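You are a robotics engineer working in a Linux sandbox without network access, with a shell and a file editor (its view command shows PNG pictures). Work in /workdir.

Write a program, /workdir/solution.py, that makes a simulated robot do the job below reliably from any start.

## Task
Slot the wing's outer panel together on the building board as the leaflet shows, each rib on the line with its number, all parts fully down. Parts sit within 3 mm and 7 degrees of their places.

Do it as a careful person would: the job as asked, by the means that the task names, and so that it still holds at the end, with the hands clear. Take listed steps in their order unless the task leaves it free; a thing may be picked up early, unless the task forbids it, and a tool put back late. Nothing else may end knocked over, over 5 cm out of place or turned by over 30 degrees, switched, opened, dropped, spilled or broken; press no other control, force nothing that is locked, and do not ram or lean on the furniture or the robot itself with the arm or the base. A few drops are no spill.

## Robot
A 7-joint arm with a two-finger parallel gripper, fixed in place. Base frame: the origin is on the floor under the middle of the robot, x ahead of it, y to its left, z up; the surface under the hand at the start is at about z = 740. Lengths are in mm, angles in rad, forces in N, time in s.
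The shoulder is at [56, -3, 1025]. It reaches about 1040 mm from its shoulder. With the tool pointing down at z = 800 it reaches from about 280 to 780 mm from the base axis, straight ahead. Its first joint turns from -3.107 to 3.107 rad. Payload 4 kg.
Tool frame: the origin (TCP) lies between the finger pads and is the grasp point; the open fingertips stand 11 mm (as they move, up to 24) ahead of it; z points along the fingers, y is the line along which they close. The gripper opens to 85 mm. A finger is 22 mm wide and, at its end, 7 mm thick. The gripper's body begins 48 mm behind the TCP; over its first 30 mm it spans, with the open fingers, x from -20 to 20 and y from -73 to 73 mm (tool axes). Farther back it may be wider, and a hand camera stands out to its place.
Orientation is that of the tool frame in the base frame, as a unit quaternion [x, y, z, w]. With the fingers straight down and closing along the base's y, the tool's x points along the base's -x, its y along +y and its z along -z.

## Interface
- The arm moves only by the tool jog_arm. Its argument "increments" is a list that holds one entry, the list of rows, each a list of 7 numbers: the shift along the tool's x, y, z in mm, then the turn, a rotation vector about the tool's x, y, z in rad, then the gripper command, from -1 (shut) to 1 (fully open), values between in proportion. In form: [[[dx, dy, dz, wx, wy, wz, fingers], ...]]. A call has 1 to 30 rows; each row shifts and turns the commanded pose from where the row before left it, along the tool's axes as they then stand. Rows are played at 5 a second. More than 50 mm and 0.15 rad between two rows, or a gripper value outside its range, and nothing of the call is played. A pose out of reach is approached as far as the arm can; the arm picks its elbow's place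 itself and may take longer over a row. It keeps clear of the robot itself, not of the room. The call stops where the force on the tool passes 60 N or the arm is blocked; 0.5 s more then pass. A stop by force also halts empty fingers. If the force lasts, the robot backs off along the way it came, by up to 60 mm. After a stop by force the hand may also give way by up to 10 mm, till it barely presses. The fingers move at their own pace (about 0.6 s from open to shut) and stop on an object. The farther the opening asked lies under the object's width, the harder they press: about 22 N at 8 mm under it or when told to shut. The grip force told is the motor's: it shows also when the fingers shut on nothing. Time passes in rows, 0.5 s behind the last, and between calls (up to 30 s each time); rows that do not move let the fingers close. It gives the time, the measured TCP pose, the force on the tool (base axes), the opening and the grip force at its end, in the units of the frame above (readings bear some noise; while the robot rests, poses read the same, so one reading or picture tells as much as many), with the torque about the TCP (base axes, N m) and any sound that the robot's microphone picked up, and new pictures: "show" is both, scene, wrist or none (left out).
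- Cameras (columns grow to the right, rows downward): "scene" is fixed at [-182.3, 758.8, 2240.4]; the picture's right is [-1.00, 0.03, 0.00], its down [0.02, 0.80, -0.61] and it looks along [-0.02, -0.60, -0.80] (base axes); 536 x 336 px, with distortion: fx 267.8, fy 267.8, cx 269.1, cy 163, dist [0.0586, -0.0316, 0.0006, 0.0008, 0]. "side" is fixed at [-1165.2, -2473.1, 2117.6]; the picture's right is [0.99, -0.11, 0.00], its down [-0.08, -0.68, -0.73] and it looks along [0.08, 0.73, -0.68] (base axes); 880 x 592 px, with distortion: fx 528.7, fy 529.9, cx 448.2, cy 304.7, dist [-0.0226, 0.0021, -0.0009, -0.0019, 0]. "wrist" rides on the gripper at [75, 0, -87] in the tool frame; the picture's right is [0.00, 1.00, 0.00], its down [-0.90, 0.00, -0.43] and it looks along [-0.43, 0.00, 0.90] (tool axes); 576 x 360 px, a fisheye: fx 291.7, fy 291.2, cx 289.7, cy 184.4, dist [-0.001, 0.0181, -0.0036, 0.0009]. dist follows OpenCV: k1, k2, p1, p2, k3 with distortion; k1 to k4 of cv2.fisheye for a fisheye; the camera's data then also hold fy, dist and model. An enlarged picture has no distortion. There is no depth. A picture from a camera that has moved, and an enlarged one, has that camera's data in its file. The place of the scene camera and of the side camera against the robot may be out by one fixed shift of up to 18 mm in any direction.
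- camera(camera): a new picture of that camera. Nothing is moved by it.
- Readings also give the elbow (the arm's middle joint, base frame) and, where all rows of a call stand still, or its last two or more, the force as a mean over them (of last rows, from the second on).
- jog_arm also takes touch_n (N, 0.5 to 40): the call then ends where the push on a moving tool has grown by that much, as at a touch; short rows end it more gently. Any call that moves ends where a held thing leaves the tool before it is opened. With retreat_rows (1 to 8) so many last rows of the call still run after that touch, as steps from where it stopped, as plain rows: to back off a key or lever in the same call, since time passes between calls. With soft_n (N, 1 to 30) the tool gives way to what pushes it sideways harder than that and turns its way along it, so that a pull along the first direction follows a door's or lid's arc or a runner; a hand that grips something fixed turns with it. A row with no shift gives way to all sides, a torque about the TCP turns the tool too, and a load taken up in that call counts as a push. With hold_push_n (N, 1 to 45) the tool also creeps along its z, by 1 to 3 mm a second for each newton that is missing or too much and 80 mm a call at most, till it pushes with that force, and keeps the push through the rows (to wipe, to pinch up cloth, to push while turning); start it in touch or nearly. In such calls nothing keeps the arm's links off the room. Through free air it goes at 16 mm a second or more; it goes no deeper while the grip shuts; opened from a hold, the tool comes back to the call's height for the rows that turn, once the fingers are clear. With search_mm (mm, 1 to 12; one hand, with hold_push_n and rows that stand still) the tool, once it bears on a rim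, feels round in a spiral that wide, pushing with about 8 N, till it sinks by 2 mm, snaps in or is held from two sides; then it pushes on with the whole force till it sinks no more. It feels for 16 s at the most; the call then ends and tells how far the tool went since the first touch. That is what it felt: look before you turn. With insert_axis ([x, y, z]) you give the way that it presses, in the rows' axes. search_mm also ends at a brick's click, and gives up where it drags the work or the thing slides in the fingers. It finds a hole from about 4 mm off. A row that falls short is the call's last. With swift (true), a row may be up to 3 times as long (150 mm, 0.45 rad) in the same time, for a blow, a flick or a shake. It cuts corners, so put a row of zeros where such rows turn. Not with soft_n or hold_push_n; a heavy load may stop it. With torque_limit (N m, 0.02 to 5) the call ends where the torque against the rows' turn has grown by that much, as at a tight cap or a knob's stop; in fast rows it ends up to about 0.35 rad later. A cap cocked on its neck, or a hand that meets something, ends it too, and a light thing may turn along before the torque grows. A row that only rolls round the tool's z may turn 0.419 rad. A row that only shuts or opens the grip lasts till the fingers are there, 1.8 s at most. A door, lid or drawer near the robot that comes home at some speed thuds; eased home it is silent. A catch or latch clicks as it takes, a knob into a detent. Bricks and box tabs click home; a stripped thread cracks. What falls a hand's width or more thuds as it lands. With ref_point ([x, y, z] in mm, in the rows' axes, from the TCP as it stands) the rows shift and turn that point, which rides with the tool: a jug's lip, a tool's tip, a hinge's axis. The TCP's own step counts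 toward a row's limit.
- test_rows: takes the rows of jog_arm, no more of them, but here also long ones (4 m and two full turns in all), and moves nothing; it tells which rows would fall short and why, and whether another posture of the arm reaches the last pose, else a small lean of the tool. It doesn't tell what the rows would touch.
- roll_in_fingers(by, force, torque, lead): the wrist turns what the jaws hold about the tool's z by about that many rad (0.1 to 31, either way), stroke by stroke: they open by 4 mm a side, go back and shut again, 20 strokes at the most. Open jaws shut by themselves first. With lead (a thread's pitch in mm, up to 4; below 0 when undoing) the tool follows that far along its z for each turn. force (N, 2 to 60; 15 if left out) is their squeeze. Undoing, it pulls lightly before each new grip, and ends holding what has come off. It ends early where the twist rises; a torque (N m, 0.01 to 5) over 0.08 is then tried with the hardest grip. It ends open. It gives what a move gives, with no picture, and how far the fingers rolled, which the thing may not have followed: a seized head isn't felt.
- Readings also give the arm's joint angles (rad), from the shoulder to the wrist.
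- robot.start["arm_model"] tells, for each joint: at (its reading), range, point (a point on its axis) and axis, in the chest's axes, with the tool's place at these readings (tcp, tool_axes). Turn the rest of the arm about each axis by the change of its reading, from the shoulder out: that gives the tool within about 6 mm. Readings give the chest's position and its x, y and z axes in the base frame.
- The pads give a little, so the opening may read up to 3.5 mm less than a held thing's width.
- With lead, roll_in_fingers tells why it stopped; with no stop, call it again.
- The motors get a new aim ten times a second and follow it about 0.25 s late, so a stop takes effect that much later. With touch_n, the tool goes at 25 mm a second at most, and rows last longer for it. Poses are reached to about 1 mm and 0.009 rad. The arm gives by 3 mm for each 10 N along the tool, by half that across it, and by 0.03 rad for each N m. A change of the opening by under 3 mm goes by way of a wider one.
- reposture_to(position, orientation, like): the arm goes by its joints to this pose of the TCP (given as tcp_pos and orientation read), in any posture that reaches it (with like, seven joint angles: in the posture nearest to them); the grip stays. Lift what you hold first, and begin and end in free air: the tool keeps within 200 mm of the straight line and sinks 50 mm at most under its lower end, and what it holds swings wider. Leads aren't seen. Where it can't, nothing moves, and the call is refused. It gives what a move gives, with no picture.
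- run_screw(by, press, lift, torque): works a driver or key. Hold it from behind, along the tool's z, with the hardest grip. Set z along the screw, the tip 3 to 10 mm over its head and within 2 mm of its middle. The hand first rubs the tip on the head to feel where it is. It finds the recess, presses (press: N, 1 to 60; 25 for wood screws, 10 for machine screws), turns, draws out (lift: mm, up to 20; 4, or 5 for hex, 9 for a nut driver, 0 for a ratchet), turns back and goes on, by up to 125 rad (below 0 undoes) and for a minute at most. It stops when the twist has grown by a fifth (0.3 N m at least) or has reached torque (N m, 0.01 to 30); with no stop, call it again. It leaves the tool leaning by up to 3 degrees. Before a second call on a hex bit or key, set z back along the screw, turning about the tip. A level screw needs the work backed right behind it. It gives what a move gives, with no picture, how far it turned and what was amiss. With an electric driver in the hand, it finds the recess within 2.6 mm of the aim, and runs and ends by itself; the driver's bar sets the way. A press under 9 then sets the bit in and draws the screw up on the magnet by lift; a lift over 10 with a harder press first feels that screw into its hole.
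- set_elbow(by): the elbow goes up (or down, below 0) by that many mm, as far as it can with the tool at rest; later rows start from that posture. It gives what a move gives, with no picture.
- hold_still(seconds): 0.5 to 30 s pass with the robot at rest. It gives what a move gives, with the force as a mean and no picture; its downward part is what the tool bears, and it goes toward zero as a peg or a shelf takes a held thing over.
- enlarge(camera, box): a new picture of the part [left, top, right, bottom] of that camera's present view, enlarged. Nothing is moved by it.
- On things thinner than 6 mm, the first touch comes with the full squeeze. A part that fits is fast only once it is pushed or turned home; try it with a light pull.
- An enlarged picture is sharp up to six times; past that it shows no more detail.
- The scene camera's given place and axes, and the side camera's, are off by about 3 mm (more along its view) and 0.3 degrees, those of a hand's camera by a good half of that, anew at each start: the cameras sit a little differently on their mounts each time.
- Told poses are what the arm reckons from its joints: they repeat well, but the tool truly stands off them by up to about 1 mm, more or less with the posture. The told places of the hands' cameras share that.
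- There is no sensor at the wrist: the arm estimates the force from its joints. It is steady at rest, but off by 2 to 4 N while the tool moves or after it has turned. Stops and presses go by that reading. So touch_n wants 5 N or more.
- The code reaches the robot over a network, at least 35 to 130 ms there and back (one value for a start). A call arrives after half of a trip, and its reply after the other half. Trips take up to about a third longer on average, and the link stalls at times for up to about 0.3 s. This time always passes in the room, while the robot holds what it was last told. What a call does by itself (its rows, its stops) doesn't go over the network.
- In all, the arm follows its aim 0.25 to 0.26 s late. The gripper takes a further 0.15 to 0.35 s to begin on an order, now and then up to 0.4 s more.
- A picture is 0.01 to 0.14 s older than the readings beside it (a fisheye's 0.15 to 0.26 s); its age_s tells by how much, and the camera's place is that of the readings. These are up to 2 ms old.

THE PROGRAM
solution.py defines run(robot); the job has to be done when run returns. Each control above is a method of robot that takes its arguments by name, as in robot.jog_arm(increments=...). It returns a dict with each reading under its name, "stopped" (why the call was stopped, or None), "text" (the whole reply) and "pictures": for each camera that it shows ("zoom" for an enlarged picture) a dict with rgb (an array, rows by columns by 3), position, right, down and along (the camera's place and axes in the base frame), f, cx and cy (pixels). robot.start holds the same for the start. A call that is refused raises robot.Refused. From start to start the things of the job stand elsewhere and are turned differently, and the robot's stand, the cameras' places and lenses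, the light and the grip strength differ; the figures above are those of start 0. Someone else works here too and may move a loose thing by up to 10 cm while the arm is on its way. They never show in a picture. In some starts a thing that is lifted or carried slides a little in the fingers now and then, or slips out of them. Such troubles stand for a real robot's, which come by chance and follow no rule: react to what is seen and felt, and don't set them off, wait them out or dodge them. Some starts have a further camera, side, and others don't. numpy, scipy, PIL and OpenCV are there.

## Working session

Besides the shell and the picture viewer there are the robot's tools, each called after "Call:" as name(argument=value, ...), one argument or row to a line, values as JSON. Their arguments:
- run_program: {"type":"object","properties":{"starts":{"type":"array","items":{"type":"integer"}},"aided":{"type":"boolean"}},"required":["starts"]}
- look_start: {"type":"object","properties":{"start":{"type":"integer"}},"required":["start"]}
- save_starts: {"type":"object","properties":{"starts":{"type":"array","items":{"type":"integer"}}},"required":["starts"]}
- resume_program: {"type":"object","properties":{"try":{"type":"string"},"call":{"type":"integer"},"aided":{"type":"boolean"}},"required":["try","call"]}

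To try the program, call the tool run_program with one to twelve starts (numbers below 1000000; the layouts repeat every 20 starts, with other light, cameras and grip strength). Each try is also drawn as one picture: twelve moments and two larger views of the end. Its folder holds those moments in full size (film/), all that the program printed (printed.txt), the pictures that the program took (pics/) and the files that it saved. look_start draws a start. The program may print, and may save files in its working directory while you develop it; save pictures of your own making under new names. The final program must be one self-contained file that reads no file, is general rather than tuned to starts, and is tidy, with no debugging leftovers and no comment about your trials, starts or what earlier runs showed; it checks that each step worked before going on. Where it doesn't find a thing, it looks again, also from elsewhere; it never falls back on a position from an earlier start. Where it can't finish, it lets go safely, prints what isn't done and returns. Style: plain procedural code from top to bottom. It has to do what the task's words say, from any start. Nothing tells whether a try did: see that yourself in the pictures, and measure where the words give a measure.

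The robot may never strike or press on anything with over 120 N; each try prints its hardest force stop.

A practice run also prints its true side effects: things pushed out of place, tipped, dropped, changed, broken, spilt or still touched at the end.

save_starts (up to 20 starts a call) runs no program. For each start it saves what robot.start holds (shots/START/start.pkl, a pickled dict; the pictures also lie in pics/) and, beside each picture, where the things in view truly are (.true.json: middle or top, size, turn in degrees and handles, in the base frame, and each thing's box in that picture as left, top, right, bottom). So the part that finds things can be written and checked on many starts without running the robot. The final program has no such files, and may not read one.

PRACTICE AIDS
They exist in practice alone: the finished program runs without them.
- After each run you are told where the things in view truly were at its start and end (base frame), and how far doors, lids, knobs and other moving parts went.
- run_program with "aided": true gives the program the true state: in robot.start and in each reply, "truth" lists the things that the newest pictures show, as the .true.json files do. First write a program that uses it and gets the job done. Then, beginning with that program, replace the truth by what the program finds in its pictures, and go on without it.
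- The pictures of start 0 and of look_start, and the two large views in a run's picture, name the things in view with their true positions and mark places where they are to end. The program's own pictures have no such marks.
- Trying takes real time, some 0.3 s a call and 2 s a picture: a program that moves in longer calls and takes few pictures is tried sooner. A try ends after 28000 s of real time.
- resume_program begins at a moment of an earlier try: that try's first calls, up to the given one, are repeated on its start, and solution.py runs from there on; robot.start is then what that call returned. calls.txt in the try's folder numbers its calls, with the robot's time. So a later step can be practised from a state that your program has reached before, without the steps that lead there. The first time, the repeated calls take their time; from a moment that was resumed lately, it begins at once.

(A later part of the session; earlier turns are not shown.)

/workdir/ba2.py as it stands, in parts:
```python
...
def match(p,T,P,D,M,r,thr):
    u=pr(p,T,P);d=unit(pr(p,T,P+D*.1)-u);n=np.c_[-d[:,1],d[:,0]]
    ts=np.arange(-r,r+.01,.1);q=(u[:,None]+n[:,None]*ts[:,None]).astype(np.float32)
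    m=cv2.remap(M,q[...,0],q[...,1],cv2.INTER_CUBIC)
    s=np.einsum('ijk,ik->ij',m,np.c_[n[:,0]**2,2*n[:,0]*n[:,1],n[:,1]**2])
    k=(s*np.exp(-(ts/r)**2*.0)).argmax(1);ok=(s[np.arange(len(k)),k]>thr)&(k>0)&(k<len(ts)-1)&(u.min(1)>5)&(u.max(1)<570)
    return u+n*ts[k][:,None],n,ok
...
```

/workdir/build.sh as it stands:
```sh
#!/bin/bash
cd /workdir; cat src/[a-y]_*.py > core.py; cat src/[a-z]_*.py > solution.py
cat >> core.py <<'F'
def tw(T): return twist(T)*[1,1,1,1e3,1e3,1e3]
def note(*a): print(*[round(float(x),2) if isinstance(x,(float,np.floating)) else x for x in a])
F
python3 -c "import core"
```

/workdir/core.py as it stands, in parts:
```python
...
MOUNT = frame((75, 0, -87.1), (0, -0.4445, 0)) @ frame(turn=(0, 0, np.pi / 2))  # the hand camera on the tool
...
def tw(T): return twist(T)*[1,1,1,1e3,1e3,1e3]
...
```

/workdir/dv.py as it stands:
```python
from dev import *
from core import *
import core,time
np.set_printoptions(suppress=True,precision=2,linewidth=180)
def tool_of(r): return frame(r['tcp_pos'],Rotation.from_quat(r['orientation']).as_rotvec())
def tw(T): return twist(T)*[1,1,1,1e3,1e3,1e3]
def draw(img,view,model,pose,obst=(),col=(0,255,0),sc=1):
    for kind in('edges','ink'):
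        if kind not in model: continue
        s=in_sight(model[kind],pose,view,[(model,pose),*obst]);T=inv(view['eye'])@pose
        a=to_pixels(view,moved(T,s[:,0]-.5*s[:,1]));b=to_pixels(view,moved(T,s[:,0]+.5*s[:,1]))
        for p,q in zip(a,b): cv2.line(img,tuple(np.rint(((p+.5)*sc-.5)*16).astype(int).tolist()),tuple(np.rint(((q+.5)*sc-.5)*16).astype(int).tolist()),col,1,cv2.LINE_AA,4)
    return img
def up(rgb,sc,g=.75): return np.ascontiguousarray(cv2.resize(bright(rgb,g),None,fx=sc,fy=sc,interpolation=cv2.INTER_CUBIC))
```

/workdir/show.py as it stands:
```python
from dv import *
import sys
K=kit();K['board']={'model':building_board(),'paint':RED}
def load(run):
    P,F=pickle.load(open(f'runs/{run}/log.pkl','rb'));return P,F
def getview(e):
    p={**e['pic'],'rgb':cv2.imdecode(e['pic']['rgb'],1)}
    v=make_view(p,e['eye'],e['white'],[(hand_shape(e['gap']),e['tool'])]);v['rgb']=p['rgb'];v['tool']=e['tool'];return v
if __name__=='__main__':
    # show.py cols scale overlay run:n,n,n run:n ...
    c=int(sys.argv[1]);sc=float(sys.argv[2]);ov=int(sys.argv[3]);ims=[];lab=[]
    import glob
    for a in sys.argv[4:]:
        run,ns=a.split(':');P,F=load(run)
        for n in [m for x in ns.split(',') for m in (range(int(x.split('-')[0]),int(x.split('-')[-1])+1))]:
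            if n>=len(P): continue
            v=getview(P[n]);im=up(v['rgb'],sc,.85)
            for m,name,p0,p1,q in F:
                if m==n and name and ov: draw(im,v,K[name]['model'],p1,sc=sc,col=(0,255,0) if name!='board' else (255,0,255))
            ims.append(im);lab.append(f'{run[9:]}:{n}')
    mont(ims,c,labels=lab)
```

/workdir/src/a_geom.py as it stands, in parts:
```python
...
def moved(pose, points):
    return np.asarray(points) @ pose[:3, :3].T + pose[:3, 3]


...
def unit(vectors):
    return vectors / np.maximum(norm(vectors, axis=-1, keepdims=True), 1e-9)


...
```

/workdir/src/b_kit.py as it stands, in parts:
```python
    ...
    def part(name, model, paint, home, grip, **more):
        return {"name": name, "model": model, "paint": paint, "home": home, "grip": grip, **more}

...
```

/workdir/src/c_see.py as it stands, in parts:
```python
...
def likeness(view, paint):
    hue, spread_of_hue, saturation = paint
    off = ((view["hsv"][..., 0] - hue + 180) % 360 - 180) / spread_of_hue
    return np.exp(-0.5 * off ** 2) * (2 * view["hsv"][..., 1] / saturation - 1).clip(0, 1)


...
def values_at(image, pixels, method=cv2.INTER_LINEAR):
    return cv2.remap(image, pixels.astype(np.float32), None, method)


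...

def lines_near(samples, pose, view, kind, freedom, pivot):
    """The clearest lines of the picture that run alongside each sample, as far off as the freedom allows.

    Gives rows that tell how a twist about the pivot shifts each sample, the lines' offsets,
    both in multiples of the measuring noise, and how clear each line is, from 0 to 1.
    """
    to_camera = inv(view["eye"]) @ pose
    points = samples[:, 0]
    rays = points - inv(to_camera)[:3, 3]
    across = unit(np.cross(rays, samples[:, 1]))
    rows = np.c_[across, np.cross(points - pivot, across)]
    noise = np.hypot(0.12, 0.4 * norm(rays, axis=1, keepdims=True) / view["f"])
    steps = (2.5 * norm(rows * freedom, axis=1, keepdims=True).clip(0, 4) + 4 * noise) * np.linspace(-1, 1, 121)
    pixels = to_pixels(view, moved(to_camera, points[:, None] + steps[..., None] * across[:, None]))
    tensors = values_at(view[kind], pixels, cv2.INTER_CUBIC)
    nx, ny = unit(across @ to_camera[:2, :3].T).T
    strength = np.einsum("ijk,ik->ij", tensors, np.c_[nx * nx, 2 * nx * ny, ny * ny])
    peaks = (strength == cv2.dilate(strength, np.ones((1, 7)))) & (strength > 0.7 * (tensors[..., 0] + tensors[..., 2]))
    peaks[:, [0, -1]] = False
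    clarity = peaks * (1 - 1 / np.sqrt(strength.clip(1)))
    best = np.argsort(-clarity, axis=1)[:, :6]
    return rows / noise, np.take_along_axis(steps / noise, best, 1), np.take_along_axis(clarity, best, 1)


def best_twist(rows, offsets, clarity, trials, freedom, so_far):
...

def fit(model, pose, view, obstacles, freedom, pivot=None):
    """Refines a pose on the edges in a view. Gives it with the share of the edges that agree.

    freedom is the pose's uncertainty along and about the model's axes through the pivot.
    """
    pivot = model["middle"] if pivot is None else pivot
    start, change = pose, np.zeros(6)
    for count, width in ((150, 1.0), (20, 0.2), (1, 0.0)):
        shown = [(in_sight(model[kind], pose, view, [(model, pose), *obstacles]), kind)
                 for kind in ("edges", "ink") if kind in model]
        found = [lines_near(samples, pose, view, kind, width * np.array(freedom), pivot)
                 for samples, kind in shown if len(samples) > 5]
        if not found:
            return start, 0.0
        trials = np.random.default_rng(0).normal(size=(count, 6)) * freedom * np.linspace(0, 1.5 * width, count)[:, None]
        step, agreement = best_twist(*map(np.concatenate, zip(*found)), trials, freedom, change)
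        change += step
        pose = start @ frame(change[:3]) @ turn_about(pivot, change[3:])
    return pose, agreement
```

```bash
cd /workdir && grep -n -E "^\[(34|35|36|42|43|44)\]" runs/010_start11/notes.txt | cut -c1-1400 | grep -v down; grep -E "^\[(46|47|48)\]" runs/010_start9/notes.txt | cut -c1-1400 | grep -v down
```

```text
188:[34] see rib 4 [-0.4   0.41 -0.03 -0.29 -0.14  0.54] 0.76 0.92
189:[34] grasp [-0.14 -0.42  0.52  3.94  1.44 -6.24] [-0.07 -0.35  0.32  3.93  1.44  2.7 ] 2.8 [2.1, 4.8, 1.3]
190:[34] lifted 2.8 32.2 None
191:[34] EVENT 506.8 stopped in row 7: the held thing left the tool; the commanded pose is now the measured one [475.1, 515.2, 844.5] 0.0 [-0.5, 6.5, -0.9] {}
192:[34] carried 0.0 stopped in row 7: the held thing left the tool; the commanded pose is now the measured one
193:[34] TROUBLE rib 4 lost in carry 506.8 [475.1, 515.2, 844.5] [538.81 380.08 745.52  -0.    -0.     0.82] "time: 506.8\ntcp_pos: [475.1, 515.2, 844.5]\norientation: [0.919, 0.394, -0.001, -0.005]\ncontact_force: [-0.5, 6.5, -0.9]\ntorque: [-0.71, 0.05, -0.06]\nfinger_gap: 0.0\ngrip_force: 30.6\njoint angles: [0.853, 1.03, -0.093, 0.831, 0.072, 1.283, -0.112]\nelbow: [301.0, 268.1, 1242.0]\njoints allow a turn about the tool's z of: [3.316, -3.491]\nchest position: [-0.2, 0.2, 1024.8]\nchest axes: [[1.0, 0.0004, 0.0002], [-0.0004, 1.0, -0.0001], [-0.0002, 0.0001, 1.0]]\nstopped in row 7: the held thing left the tool; the commanded pose is now the measured one"
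194:[35] TRUTH [('main spar', [343.0, 589.0, 764.0], -45.0, 0), ('thin spar cap', [219.0, 450.0, 754.0], -43.0, 0), ('leading edge', [320.0, 566.0, 761.0], -48.0, 85), ('rear spar', [386.0, 633.0, 761.0], -45.0, 0), ('trailing edge', [271.0, 506.0, 757.0], -43.0, 0), ('top spar', [289.0, 525.0, 755.0], -43.0, 0), ('wing rib', [564.0, 406.0, 761.0], -43.0, 0), ('wing rib', [582.0, 384.0, 761.0], -43.0, 0), ('wing rib', [244.0, 746.0, 775.0], -45.0, 4), ('wing rib', [624.0, 348.0, 761.0], -43.0, 0), ('wing rib', [642.0, 325.0, 761.0], -43.0, 0), ('wing rib', [299.0, 688.0, 775.0], -45.0, 4), ('wing rib', [685.0, 289.0, 761.0], -43.0, 0), ('wing rib', [272.0, 716.0, 775.0], -45.0, 4), ('wing rib', [724.0, 249.0, 761.0], -43.0, 0), ('wing rib', [747.0, 233.0, 761.0], -43.0, 0)]
195:[36] see rib 5 [-0.04  0.98  0.03  1.38 -0.13 -0.31] 0.77 0.95
196:[36] grasp [-1.93  3.91 -2.14  2.26  1.46  0.02] [-1.51  4.06 -1.84  3.3   4.08  0.02] 2.8 [2.7, 5.2, -0.6]
197:[36] lifted 2.8 32.6 None
198:[36] carried 2.8 None
245:[42] see rib 7 [-0.32 -9.55 -0.18  8.29  0.09 23.56] 0.52 0.51
246:[42] grasp [-1.47  3.5  -1.57  2.64  4.88 -2.95] [-1.74  3.35 -1.67  1.44 -2.24 -2.92] 2.8 [1.6, 5.8, -0.2]
247:[42] lifted 2.8 32.3 None
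248:[42] EVENT 648.5 stopped in row 14: the held thing left the tool; the commanded pose is now the measured one [404.0, 561.6, 828.4] 0.0 [2.1, 4.9, -1.9] {}
249:[42] carried 0.0 stopped in row 14: the held thing left the tool; the commanded pose is now the measured one
250:[42] TROUBLE rib 7 lost in carry 648.5 [404.0, 561.6, 828.4] [668.58 258.3  745.37   0.01   0.     0.84] "time: 648.5\ntcp_pos: [404.0, 561.6, 828.4]\norientation: [0.925, 0.38, 0.001, 0.006]\ncontact_force: [2.1, 4.9, -1.9]\ntorque: [-0.65, 0.13, -0.18]\nfinger_gap: 0.0\ngrip_force: 29.6\njoint angles: [0.997, 1.042, -0.08, 0.855, 0.084, 1.253, -0.283]\nelbow: [261.9, 302.0, 1238.0]\njoints allow a turn about the tool's z of: [3.142, -3.665]\nchest position: [0.1, 0.1, 1024.8]\nchest axes: [[1.0, 0.0, -0.0001], [0.0, 1.0, -0.0001], [0.0001, 0.0001, 1.0]]\nstopped in row 14: the held thing left the tool; the commanded pose is now the measured one"
251:[43] TRUTH [('main spar', [343.0, 590.0, 764.0], -45.0, 3), ('thin spar cap', [219.0, 450.0, 754.0], -43.0, 0), ('leading edge', [318.0, 568.0, 761.0], -48.0, 77), ('rear spar', [387.0, 633.0, 761.0], -45.0, 2), ('trailing edge', [271.0, 506.0, 757.0], -43.0, 0), ('top spar', [289.0, 525.0, 755.0], -43.0, 0), ('wing rib', [570.0, 394.0, 761.0], -41.0, 0), ('wing rib', [589.0, 373.0, 761.0], -41.0, 0), ('wing rib', [244.0, 747.0, 776.0], -47.0, 4), ('wing rib', [385.0, 597.0, 777.0], -46.0, 3), ('wing rib', [650.0, 316.0, 761.0], -42.0, 0), ('wing rib', [301.0, 687.0, 776.0], -48.0, 16), ('wing rib', [581.0, 450.0, 745.0], -32.0, 77), ('wing rib', [273.0, 717.0, 776.0], -45.0, 4), ('wing rib', [734.0, 242.0, 761.0], -41.0, 0), ('wing rib', [358.0, 626.0, 777.0], -46.0, 4)]
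252:[44] see rib 8 [-4.41 -9.8  -0.32  2.71  0.12 31.31] 0.32 0.41
253:[44] grasp [ 0.64 -0.2  -0.68 -0.91  0.9   4.82] [ 0.58 -0.27 -0.48 -0.09 -0.92  4.82] 2.8 [2.7, 5.3, -1.7]
254:[44] lifted 2.8 31.6 None
255:[44] carried 2.8 None
[46] check rib 7 [ 0.01 -0.6   0.11 -1.37 -1.37 -0.94] 0.83 526.8
[47] see rib 8 [ 0.23 -0.4   0.15 -2.87 -0.14 -0.57] 0.7 0.87
[47] grasp [-0.14  0.02 -0.1   0.85 -5.43  1.36] [-0.08  0.24 -0.59  0.85 -5.43  2.17] 2.7 [-0.7, 0.5, -2.4]
[47] lifted 0.0 21.0 None
[47] TROUBLE rib 8 lost in lift 538.2 [558.9, 363.9, 809.0] [542.66 345.84 746.01  -0.    -0.     0.84] "time: 538.2\ntcp_pos: [558.9, 363.9, 809.0]\norientation: [0.914, 0.407, -0.002, 0.002]\ncontact_force: [0.5, 0.8, -4.3]\ntorque: [-0.4, 0.28, -0.42]\nfinger_gap: 0.0\ngrip_force: 21.0\njoint angles: [0.567, 0.96, -0.136, 1.114, 0.127, 1.08, 0.131]\nelbow: [353.1, 179.9, 1267.0]\njoints allow a turn about the tool's z of: [3.665, -3.316]\nchest position: [0.1, 0.1, 1024.7]\nchest axes: [[1.0, 0.0, 0.0], [0.0, 1.0, 0.0], [0.0, 0.0, 1.0]]"
[48] TRUTH [('main spar', [308.0, 553.0, 764.0], -45.0, 0), ('thin spar cap', [183.0, 432.0, 754.0], -45.0, 0), ('leading edge', [200.0, 448.0, 758.0], -45.0, 0), ('rear spar', [352.0, 597.0, 761.0], -45.0, 0), ('trailing edge', [237.0, 485.0, 757.0], -45.0, 0), ('top spar', [256.0, 504.0, 755.0], -45.0, 0), ('wing rib', [291.0, 622.0, 769.0], -45.0, 0), ('wing rib', [564.0, 370.0, 761.0], -42.0, 0), ('wing rib', [209.0, 709.0, 769.0], -45.0, 0), ('wing rib', [347.0, 564.0, 769.0], -45.0, 0), ('wing rib', [625.0, 312.0, 761.0], -42.0, 0), ('wing rib', [264.0, 651.0, 769.0], -45.0, 0), ('wing rib', [374.0, 534.0, 769.0], -45.0, 0), ('wing rib', [236.0, 680.0, 769.0], -45.0, 0), ('wing rib', [709.0, 238.0, 761.0], -42.0, 0), ('wing rib', [319.0, 593.0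, 769.0], -45.0, 0)]
[48] carried 84.7 None
```

```bash
cd /workdir && python3 - <<'E'
import re,glob
for s in range(1,13):
    out=[]
    for l in open(f'runs/010_start{s}/notes.txt'):
        m=re.match(r'\[(\d+)\] see (.*?) \[(.*)\] (.*) (.*)',l)
        if m:
            v=[float(x) for x in m[3].split()]
            if abs(v[0])>3 or abs(v[1])>3 or abs(v[2])>1 or float(m[4])<0.55 or float(m[5])<0.6: out.append(f'   [{m[1]}] {m[2]} {v} {m[4]} {m[5]}')
        m=re.match(r'\[(\d+)\] site \[(.*)\] (.*)',l)
        if m:
            v=[float(x) for x in m[2].split()]
            if abs(v[0])>.7 or abs(v[1])>.7 or abs(v[2])>.7 or float(m[3])<0.6: out.append(f'   [{m[1]}] site {v} {m[3]}')
    print(s);print('\n'.join(out))
E
```

```text
1
   [67] top spar [-0.93, 15.67, -0.3, -1.11, 0.0, 5.28] 0.88 0.74
   [70] thin spar cap [-1.07, 15.28, -0.06, 0.66, -0.09, 5.93] 1.04 0.84
2

3
   [48] rib 9 [4.42, 1.43, 0.26, 0.94, -0.02, 17.39] 0.71 0.86
   [51] rib 10 [3.17, 1.09, 0.08, 0.22, -0.23, 26.99] 0.71 0.9
   [66] top spar [-0.04, 3.26, -0.19, 2.88, -0.05, 4.27] 0.87 0.85
   [69] thin spar cap [0.69, 3.22, 0.01, 3.17, 0.01, 3.49] 0.94 0.9
4
   [36] rib 5 [-0.17, -3.61, 0.17, 0.15, 0.01, 1.06] 0.78 0.88
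   [39] rib 6 [-0.2, -3.95, -0.07, -2.61, -0.1, 1.18] 0.71 0.9
   [42] rib 7 [-0.36, -3.64, 0.11, -0.15, -0.15, 0.19] 0.71 0.87
   [45] rib 8 [-0.26, -4.11, 0.02, -1.31, -0.01, 1.09] 0.72 0.88
   [48] rib 9 [-0.14, -4.68, 0.15, 0.34, -0.19, 0.8] 0.73 0.87
   [51] rib 10 [-0.56, -4.79, 0.16, -0.69, -0.11, 4.81] 0.73 0.89
5

6

7
   [21] trailing edge [-0.23, 4.82, -0.14, -1.48, 0.06, 6.19] 1.12 0.99
   [67] top spar [-1.45, 15.88, -0.42, -1.37, -0.02, 9.94] 0.95 0.74
   [70] thin spar cap [-0.13, 15.86, -0.12, 2.49, -0.24, 8.43] 0.93 0.91
8
   [48] rib 9 [-0.3, -3.18, -0.02, -0.24, 0.34, -10.53] 0.76 0.92
   [51] rib 10 [0.54, -5.14, -0.12, 0.49, 0.15, -9.99] 0.76 0.86
9
   [67] site [0.01, -0.03, 0.0, -0.01, -0.02, 0.05] 0.29
   [69] top spar [-0.71, 12.99, -0.1, -1.03, 0.01, -3.32] 1.01 0.74
   [72] thin spar cap [-1.02, 12.57, 0.14, 2.25, -0.03, -2.87] 0.99 0.88
   [73] site [-0.1, 0.04, -0.01, -0.06, -0.15, 1.39] 0.56
10
   [52] rib 10 [0.12, 3.24, 0.18, -1.86, -0.43, -2.41] 0.7 0.93
   [67] top spar [-1.46, 16.1, -0.34, -0.73, 0.15, 0.2] 0.89 0.72
   [70] thin spar cap [-1.99, 16.66, -0.22, 1.78, 0.06, 0.03] 0.95 0.88
11
   [12] main spar [0.64, 0.5, 0.18, -0.25, -0.45, 0.3] 0.53 0.77
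   [39] rib 6 [-0.67, -3.01, -0.16, -0.9, 0.08, 1.35] 0.72 0.91
   [42] rib 7 [-0.32, -9.55, -0.18, 8.29, 0.09, 23.56] 0.52 0.51
   [44] rib 8 [-4.41, -9.8, -0.32, 2.71, 0.12, 31.31] 0.32 0.41
   [47] rib 9 [1.28, -8.26, -0.21, 2.36, -0.04, 28.26] 0.74 0.88
   [50] rib 10 [-1.73, -7.58, -0.19, 2.01, -0.12, 29.11] 0.76 0.92
   [65] top spar [-1.04, 18.03, -0.08, 1.59, -0.35, 14.06] 0.45 0.76
   [68] thin spar cap [0.58, 18.09, 0.33, 3.46, 0.73, 11.5] 0.34 0.93
12
   [33] rib 4 [0.4, 4.21, 0.17, -0.03, -0.11, -3.22] 0.74 0.87
   [36] rib 5 [-0.08, 4.53, 0.31, -0.31, -0.2, -4.27] 0.75 0.89
   [39] rib 6 [0.36, 5.52, 0.26, -1.38, -0.07, -8.17] 0.72 0.9
   [42] rib 7 [0.14, 5.88, 0.22, -0.54, -0.04, -3.5] 0.72 0.86
   [45] rib 8 [0.31, 6.26, 0.28, -1.04, -0.18, -6.29] 0.71 0.9
   [48] rib 9 [0.08, 6.34, 0.21, -1.07, -0.06, -4.31] 0.7 0.92
   [51] rib 10 [-0.31, 6.63, 0.26, -2.01, -0.22, -2.3] 0.7 0.92
```

```bash
cd /workdir && python3 show.py 4 0.8 1 010_start2:28,25 010_start12:52 010_start7:29 && grep -E "^\[(27|28|29)\]" runs/010_start2/notes.txt | cut -c1-150 | grep -v down;  grep -E "^\[(51|52|53)\]" runs/010_start12/notes.txt | cut -c1-150| grep -v down; grep -c locate runs/010_*/notes.txt | tr '\n' ' '
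```

```text
[27] see rib 2 [-0.34  0.52  0.25 -1.36 -0.24 -1.43] 0.77 0.87
[27] grasp [ 0.81  0.2  -0.2  -0.63 -0.42  7.56] [ 0.83  0.1   0.4  -0.46 -2.41  5.56] 2.7 [0.2, 4.7, -3.1]
[27] lifted 2.7 17.7 None
[27] carried 2.7 None
[28] held rib 2 [-3.15  0.23  0.31  2.36 -4.15 -3.17] 0.86
[28] site [ 0.3   0.09  0.24 -0.04  0.01 -0.45] 0.82
[28] seated rib 2 9.17
[29] check rib 2 [ -0.32  -1.08   0.03 -12.97   3.53  -1.07] 0.49 276.1
[51] see rib 10 [-0.31  6.63  0.26 -2.01 -0.22 -2.3 ] 0.7 0.92
[51] grasp [ 0.18  0.09  0.3   1.99 -0.23  0.76] [ 0.14  0.18  0.3   1.99 -0.23  0.76] 2.9 [1.0, 2.9, -0.4]
[51] lifted 2.9 30.0 None
[51] carried 2.9 None
[52] held rib 10 [ 3.45  0.27  0.19  6.45  3.54 -2.97] 0.71
[52] site [ 0.01 -0.43  0.12 -0.07  0.02  0.8 ] 0.82
[52] seated rib 10 8.72
[53] check rib 10 [-0.47  0.62 -1.03 -2.21  3.29  0.13] 0.41 525.0
runs/010_start1/notes.txt:5 runs/010_start10/notes.txt:5 runs/010_start11/notes.txt:5 runs/010_start12/notes.txt:5 runs/010_start2/notes.txt:5 runs/010_start3/notes.txt:5 runs/010_start4/notes.txt:5 runs/010_start5/notes.txt:5 runs/010_start6/notes.txt:5 runs/010_start7/notes.txt:5 runs/010_start8/notes.txt:5 runs/010_start9/notes.txt:5 
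```

View /workdir/pics/a.png

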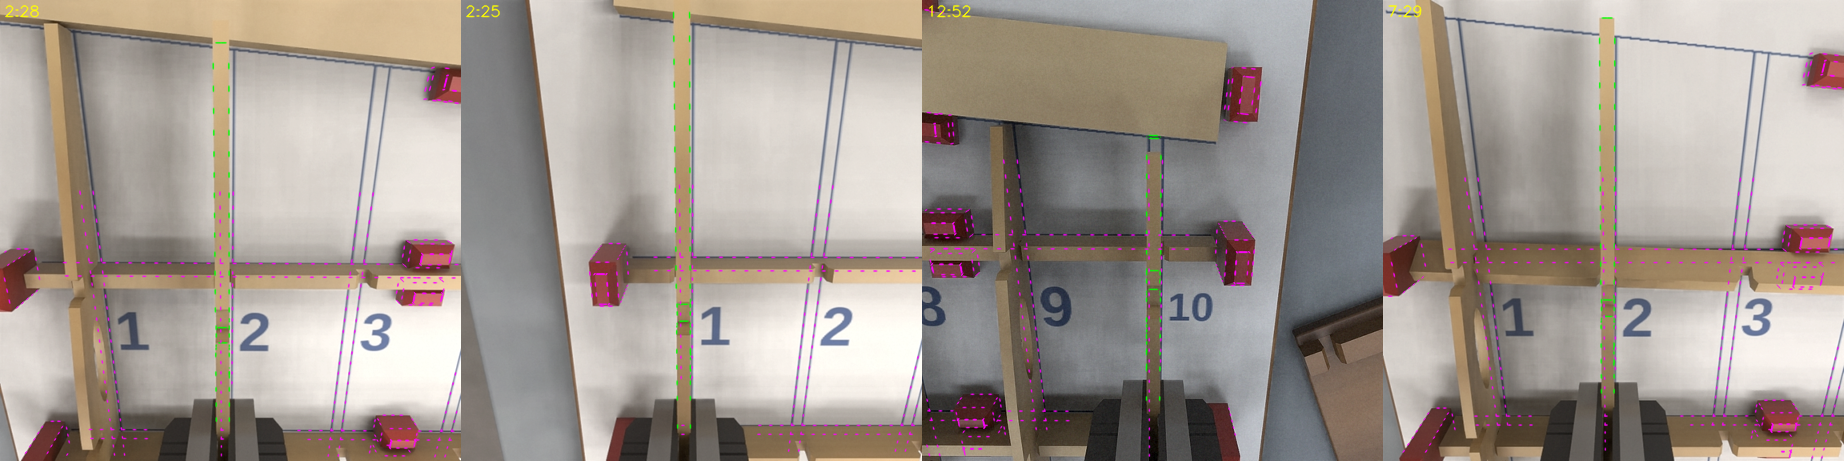

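```bash
cd /workdir && cat > m1.py <<'E'
from show import *
import re
for s in range(1,13):
    P,F=load(f'010_start{s}');o=[]
    for l in open(f'runs/010_start{s}/notes.txt'):
        m=re.match(r'\[(\d+)\] locate (.*?) \[(.*)\] (.*) (.*)',l)
        if m:
            v=np.array([float(x) for x in m[3].split()]);e=P[int(m[1])]
            g=moved(e['tool']@MOUNT,400*unit(np.array([0,-.12,1])))
            o.append(f"{m[2][-5:]} {norm((g-v[:3])[:2]):.0f} ({m[4]},{m[5]})")
    print(s,*o)
E
python3 m1.py; for s in 4 5 1; do grep -E "down|seated" runs/010_start$s/notes.txt | awk '/down/{n++} /seated/{printf "%s%s:%d ",$3,$4,n;n=0} END{print ""}'; done; python3 show.py 3 0.9 1 010_start4:14,17 010_start5:14 010_start5:17 010_start4:62,66
```

```text
1 None 56 (0.79,0.75) None 37 (0.6,0.55) brace 1 (1.04,1.0)  tray 2 (1.21,0.98) servo 2 (0.55,0.74)
2 None 50 (0.82,0.76) None 31 (0.58,0.59) brace 1 (1.13,0.98)  tray 1 (1.08,1.0) servo 3 (0.46,0.73)
3 None 56 (0.77,0.76) None 35 (0.62,0.62) brace 5 (1.1,1.0)  tray 6 (1.23,1.0) servo 3 (0.72,0.91)
4 None 54 (0.82,0.76) None 34 (0.58,0.58) brace 3 (1.14,1.0)  tray 1 (1.25,1.0) servo 2 (0.69,0.91)
5 None 49 (0.83,0.74) None 31 (0.61,0.59) brace 4 (1.17,1.0)  tray 3 (0.49,1.0) servo 3 (0.69,0.68)
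6 None 54 (0.78,0.71) None 33 (0.58,0.54) brace 5 (1.11,1.0)  tray 1 (1.25,1.0) servo 3 (0.68,0.72)
7 None 58 (0.82,0.75) None 40 (0.59,0.56) brace 5 (1.11,1.0)  tray 7 (1.26,1.0) servo 8 (0.82,0.97)
8 None 54 (0.9,0.78) None 30 (0.58,0.63) brace 4 (1.01,0.98)  tray 2 (1.27,1.0) servo 7 (0.74,0.88)
9 None 58 (0.79,0.75) None 38 (0.6,0.59) brace 4 (1.12,1.0)  tray 4 (1.25,1.0) servo 3 (0.59,0.74)
10 None 54 (0.74,0.75) None 36 (0.61,0.57) brace 5 (1.18,1.0)  tray 4 (0.9,1.0) servo 4 (0.54,0.73)
11 None 55 (0.83,0.79) None 34 (0.45,0.63) brace 5 (1.21,1.0)  tray 2 (0.64,1.0) servo 2 (0.78,0.91)
12 None 52 (0.8,0.79) None 33 (0.6,0.59) brace 3 (0.98,1.0)  tray 2 (1.25,1.0) servo 2 (0.71,0.69)
mainspar:1 rearspar:1 leadingedge:1 trailingedge:1 rib1:1 rib2:1 rib3:1 rib4:1 rib5:1 rib6:1 rib7:1 rib8:1 rib9:1 rib10:1 brace-0.08:1 servotray:1 servo-0.17:1 topspar:1 thinspar:1 
mainspar:2 rearspar:4 leadingedge:1 trailingedge:1 rib1:1 rib2:2 rib3:2 rib4:1 rib5:2 rib6:2 rib7:1 rib8:1 rib9:2 rib10:2 brace0.29:1 servotray:5 servo-0.43:1 topspar:1 thinspar:1 
mainspar:8 rearspar:16 leadingedge:17 trailingedge:1 rib1:1 rib2:1 rib3:1 rib4:1 rib5:1 rib6:1 rib7:1 rib8:1 rib9:1 rib10:1 brace-0.33:1 servotray:1 servo-0.48:1 topspar:1 thinspar:1 
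```

View /workdir/pics/a.png

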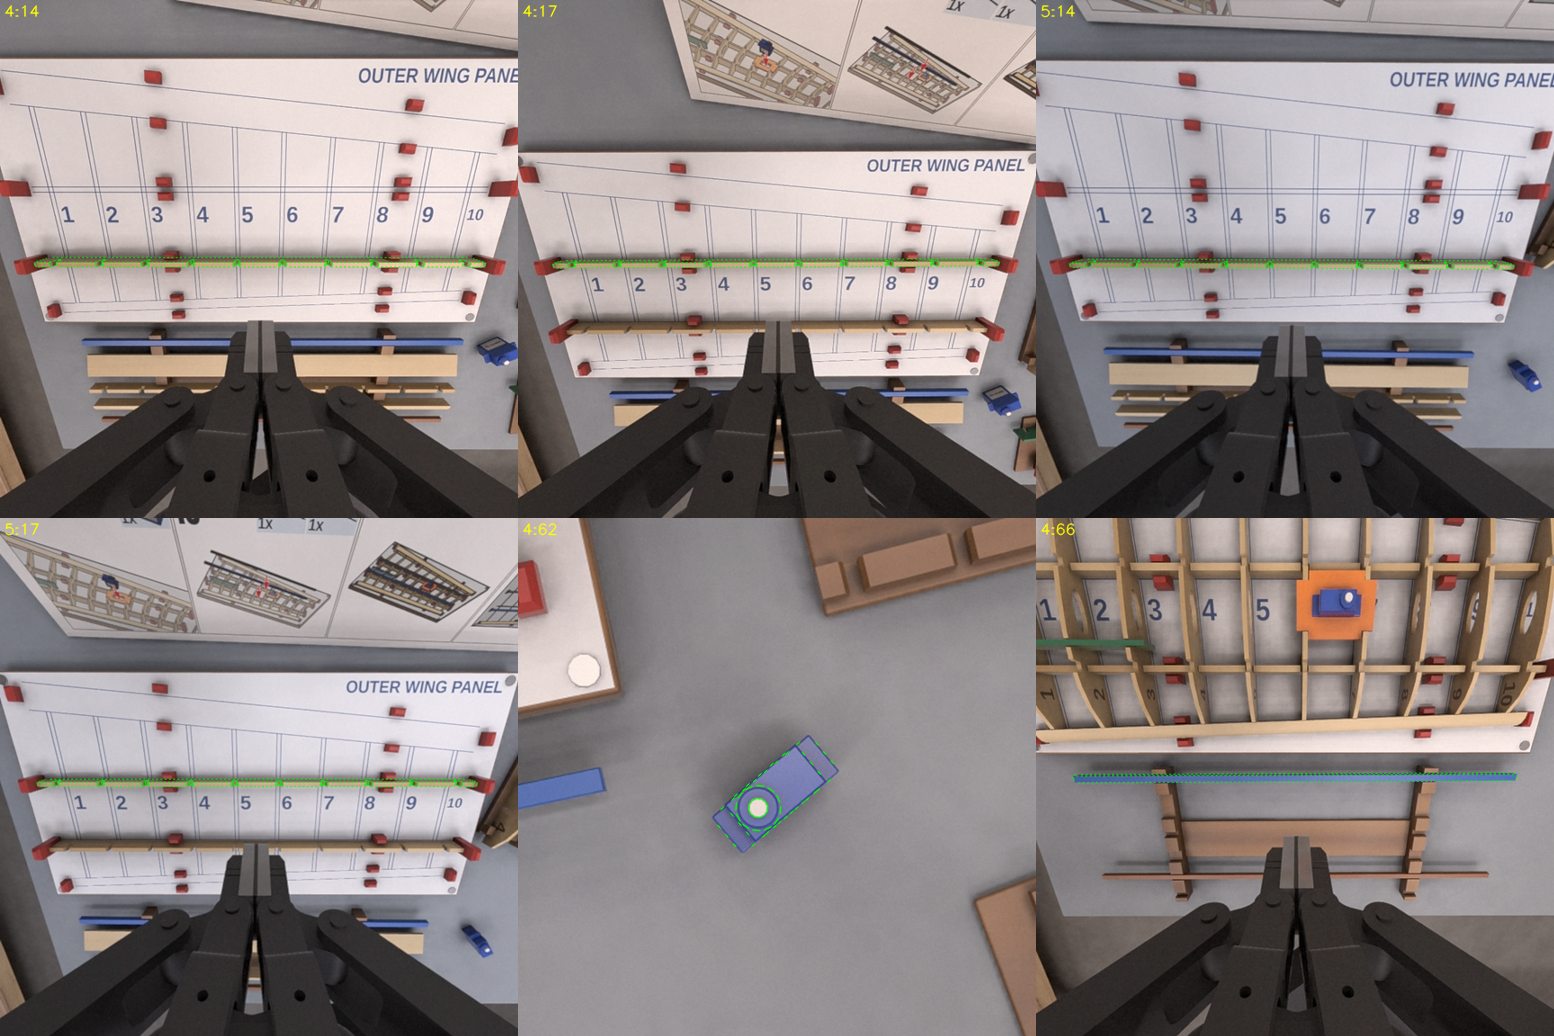

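```bash
cd /workdir && cp -r src src_010 && python3 - <<'E'
s=open('src/c_see.py').read()
s=s.replace('''def lines_near(samples, pose, view, kind, freedom, pivot):
    """The clearest lines of the picture that run alongside each sample, as far off as the freedom allows.

    Gives rows that tell how a twist about the pivot shifts each sample, the lines' offsets,
    both in multiples of the measuring noise, and how clear each line is, from 0 to 1.
    """''','''def lines_near(samples, pose, view, kind, painted, freedom, pivot):
    """The clearest lines of the picture that run alongside each sample, as far off as the freedom allows.

    Gives rows that tell how a twist about the pivot shifts each sample, the lines' offsets,
    both in multiples of the measuring noise, and how clear each line is, from 0 to 1.
    An edge counts for little unless the thing's paint shows just inside it.
    """''')
s=s.replace('''    clarity = peaks * (1 - 1 / np.sqrt(strength.clip(1)))
''','''    clarity = peaks * (1 - 1 / np.sqrt(strength.clip(1)))
    if kind == "edges":
        inward = -np.sign(((samples[:, 2] + samples[:, 3]) * across).sum(1, keepdims=True)) * np.c_[nx, ny]
        clarity *= (3 * values_at(painted, pixels + 2.5 * inward[:, None])).clip(LOW, 1)
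''')
s=s.replace('''def fit(model, pose, view, obstacles, freedom, pivot=None):''','''LOW=0.3
def fit(thing, pose, view, obstacles, freedom, pivot=None):''')
s=s.replace('''    pivot = model["middle"] if pivot is None else pivot
''','''    model, painted = thing["model"], likeness(view, thing["paint"])
    pivot = model["middle"] if pivot is None else pivot
''')
s=s.replace("lines_near(samples, pose, view, kind, width","lines_near(samples, pose, view, kind, painted, width")
open('src/c_see.py','w').write(s)
E
./build.sh; cat > m2.py <<'E'
from show import *
import re,sys
from multiprocessing import Pool
def one(s):
    run=f'010_start{s}';P,F=load(run);o=[]
    tags={}
    for l in open(f'runs/{run}/notes.txt'):
        m=re.match(r'\[(\d+)\] (held|check|see) ',l)
        if m: tags[int(m[1])]=m[2]
    for n,name,p0,p1,q in F:
        if n not in tags or name in(None,'board') or tags[n] not in sys.argv[1]: continue
        v=getview(P[n]);part=K[name];w,x,z=part['grip']
        nb=[(K[k]['model'],p) for k,p in P[n]['poses'].items() if k!=name and p is not None]
        a={'held':([],(2.5, 0.3, 1, 0.01, 0.01, 0.005), (x, 0, z)),'check':(nb,(1.5, 1, 2, 0.02, 0.02, 0.01)),'see':(nb,(1.5, 1, 0.5, 0.01, 0.002, 0.02))}[tags[n]]
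        p2,q2=fit(part,p0,v,*a)
        o.append((s,n,tags[n],name,tw(inv(p0)@p1),q,tw(inv(p0)@p2),q2))
    return o
cv2.setNumThreads(1)
R=sum(Pool(2).map(one,eval(sys.argv[2])),[])
pickle.dump(R,open('m2.pkl','wb'))
for tag in('see','held','check'):
  for name in ['main','rear','lead','trail','rib','brace','servo tray','servo$','top','thin']:
    r=[x for x in R if x[2]==tag and re.match(name,x[3])]
    if r: print(tag,name.ljust(10),np.median([x[4] for x in r],0).round(1),np.std([x[4] for x in r],0).round(1),round(min(x[5] for x in r),2),'|',np.median([x[6] for x in r],0).round(1),np.std([x[6] for x in r],0).round(1),round(min(x[7] for x in r),2))
E
time OMP_NUM_THREADS=1 python3 m2.py held "[2,3,4,5,6,8,12]"; OMP_NUM_THREADS=1 python3 m2.py check,see "[4,5,6,10]"
```

```text
held main       [ 0.4  0.  -0.1 -0.9  2.4 -0.3] [0.5 0.1 0.6 0.7 2.1 0.9] 0.74 | [ 0.4  0.  -0.1 -0.9  2.4 -0.3] [0.5 0.1 0.6 0.7 2.1 0.9] 0.74
held rear       [ 0.5  0.  -0.1 -0.4  2.3 -0.5] [0.4 0.1 0.5 1.5 2.2 1.1] 0.74 | [ 0.5  0.  -0.1 -0.4  2.5 -0.5] [0.4 0.1 0.5 1.5 2.2 1.1] 0.74
held lead       [-0.  -0.   0.3 -2.5  1.5 -0.9] [0.  0.1 0.2 1.5 0.8 0.5] 0.96 | [-0.  -0.   0.3 -2.5  1.5 -0.9] [0.  0.1 0.2 1.5 0.8 0.5] 0.96
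held trail      [ 0.   0.1  0.3  0.6  2.  -1.1] [0.  0.1 0.3 0.8 3.2 1.7] 0.92 | [ 0.   0.1  0.3  0.6  2.  -1.1] [0.  0.1 0.3 0.8 3.2 1.7] 0.92
held rib        [ 0.4 -0.1  0.2  0.2  1.2 -0.4] [0.7 0.2 0.4 6.2 3.5 1.8] 0.71 | [ 0.3 -0.1  0.2  0.2  1.5 -0.4] [0.6 0.2 0.3 6.2 3.2 1.8] 0.74
held brace      [-0.5  0.1  0.1 -1.2 -0.1 -0.4] [0.6 0.  0.1 3.2 1.9 0.4] 0.73 | [-0.4  0.1  0.1 -1.2 -0.1 -0.4] [0.4 0.  0.  3.  2.  0.2] 0.86
held servo tray [-0.   0.1  0.1  1.  -0.2 -2. ] [0.5 0.1 0.3 7.8 2.  2.1] 0.83 | [-0.   0.1  0.1  1.  -0.2 -2. ] [0.5 0.1 0.3 7.7 2.  2.1] 0.83
held servo$     [-0.  -0.  -0.2 -4.7  0.4 -0.3] [0.6 0.3 0.7 6.1 3.3 1.1] 0.54 | [ 0.3  0.1  0.  -0.7  2.3  0.1] [0.7 0.2 0.4 3.  4.  0.6] 0.49
held top        [-0.   0.  -0.3 -0.3 -1.4  0. ] [0.  0.1 0.3 0.8 2.5 0.6] 0.91 | [-0.   0.  -0.3 -0.3 -1.4  0. ] [0.  0.1 0.3 0.8 2.5 0.6] 0.91
held thin       [-0.   0.  -0.3 -0.3 -2.5  0.9] [0.  0.1 0.2 0.5 1.3 1.1] 0.97 | [-0.   0.  -0.3 -0.3 -2.5  0.9] [0.  0.1 0.2 0.5 1.3 1.1] 0.97
see main       [ 0.2  0.3  0.  -3.6 -0.3 -1.3] [0.2 0.1 0.1 1.5 0.3 0.9] 0.68 | [ 0.2  0.3 -0.  -3.6 -0.2 -1.3] [0.2 0.1 0.1 1.5 0.3 0.9] 0.67
see rear       [-0.   0.3 -0.1 -0.6 -0.7 -0.3] [0.  0.1 0.  0.9 0.  0.9] 0.64 | [-0.   0.3 -0.1 -0.6 -0.7 -0.3] [0.  0.1 0.  1.  0.1 0.9] 0.62
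see lead       [-0.1  0.2 -0.  -6.6  0.  -1.9] [0.1 0.1 0.1 1.5 0.  0.8] 0.81 | [-0.1  0.2 -0.  -6.5  0.  -1.9] [0.1 0.1 0.1 1.5 0.  0.8] 0.81
see trail      [ 0.  -0.1 -0.1 -1.2  0.  -0.5] [0.1 0.1 0.1 1.3 0.1 0.9] 0.99 | [ 0.  -0.1 -0.1 -1.2  0.  -0.5] [0.1 0.1 0.1 1.3 0.1 0.9] 0.99
see rib        [ 0.  -0.   0.2 -2.7 -0.1 -1.1] [0.1 0.1 0.1 1.7 0.2 1. ] 0.8 | [ 0.  -0.   0.2 -2.7 -0.1 -1.1] [0.1 0.1 0.1 1.7 0.2 1. ] 0.8
see brace      [ 0.   0.   0.1 -0.2  0.   0.3] [0.  0.1 0.  1.7 0.  1.5] 0.87 | [ 0.  -0.   0.1 -0.2  0.   0.3] [0.  0.1 0.  1.6 0.  1.5] 0.87
see servo tray [ 0.1  0.  -0.5 -0.5  0.4  0.4] [0.1 0.  0.2 0.8 0.1 2.3] 0.9 | [ 0.1  0.  -0.5 -0.5  0.4  0.4] [0.1 0.  0.2 0.9 0.1 2.3] 0.9
see servo$     [-0.  -0.  -0.   1.8 -0.1 10.8] [0.1 0.2 0.1 5.3 0.2 8.6] 0.67 | [-0.   0.2 -0.   5.4 -0.1 12.5] [0.1 0.2 0.1 7.1 0.2 6.2] 0.67
see top        [-0.1 -0.1 -0.3  2.4  0.   0.4] [0.2 0.1 0.1 1.7 0.1 0.8] 0.72 | [-0.1 -0.1 -0.3  2.4  0.   0.3] [0.2 0.1 0.1 1.7 0.1 0.7] 0.72
see thin       [ 0.1  0.2 -0.2  2.7 -0.  -1. ] [0.2 0.1 0.1 0.7 0.  0.7] 0.85 | [ 0.1  0.2 -0.2  2.7 -0.  -1. ] [0.2 0.1 0.1 0.7 0.  0.7] 0.85
check main       [-0.1  0.8 -0.5 24.2 -0.2  0.7] [ 0.2  0.7  0.4 22.7  0.5  0.2] 0.53 | [-0.1  0.9 -0.5 24.2 -0.1  0.7] [ 0.2  0.7  0.4 22.9  0.8  0.3] 0.53
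check rear       [-0.3  0.4 -0.5  2.6 -2.5  0.9] [0.3 0.2 0.4 4.8 0.8 0.7] 0.51 | [-0.3  0.4 -0.5  2.5 -1.9  0.8] [0.3 0.2 0.4 4.8 0.9 0.7] 0.52
check lead       [-0.   0.5  0.1 -9.8 -1.3  0.8] [ 0.2  0.6  0.1 16.2  3.4  0.7] 0.73 | [-0.   0.5  0.1 -9.9 -1.4  0.8] [ 0.2  0.6  0.1 16.4  3.5  0.7] 0.73
check trail      [ 0.1 -0.1 -0.1 -7.  -3.7  0.1] [0.2 0.5 1.5 5.5 3.5 1.1] 0.27 | [-0.1 -0.   0.2 -6.4  2.4 -0.6] [0.2 0.6 1.3 5.4 4.5 0.6] 0.28
check rib        [ 0.3 -0.2 -0.2 -1.4 -3.   0.2] [0.5 0.5 0.4 6.9 4.4 2.6] 0.75 | [ 0.3 -0.2 -0.2 -1.4 -3.   0.2] [0.5 0.5 0.4 6.9 4.2 2.6] 0.75
check brace      [ 0.1  0.5  0.6 -1.1 -0.2 -3.9] [0.4 0.4 0.1 1.3 0.4 1.3] 0.87 | [ 0.1  0.5  0.6 -1.1 -0.2 -3.9] [0.4 0.4 0.1 1.3 0.4 1.3] 0.87
check servo tray [ 0.   0.4  0.2  3.5  4.4 -0.5] [0.2 0.6 0.1 3.4 1.4 2. ] 0.94 | [ 0.   0.4  0.2  3.5  4.5 -0.5] [0.2 0.6 0.1 3.4 1.3 2.1] 0.94
check servo$     [ 0.1  0.5 -0.1 13.6 -6.1  4.3] [ 0.4  0.4  0.4 10.1 11.8  2.9] 0.66 | [ 0.1  0.5 -0.3 12.2 -7.8  4.8] [0.7 0.3 0.2 8.3 2.8 2.6] 0.66
check top        [ 0.  -0.1 -0.4 -4.8 -0.7 -0.7] [0.1 0.4 0.1 2.2 1.7 0.8] 0.67 | [ 0.  -0.1 -0.4 -4.7 -0.7 -0.7] [0.1 0.4 0.1 2.2 1.7 0.8] 0.67
check thin       [ 0.1 -0.2 -0.3 -5.8 -1.8  0.4] [0.1 0.5 0.1 0.4 1.5 2.6] 0.71 | [ 0.1 -0.2 -0.3 -5.8 -1.8  0.4] [0.1 0.5 0.1 0.4 1.5 2.6] 0.71
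real	0m11.186s
user	0m17.935s
sys	0m0.704s
```

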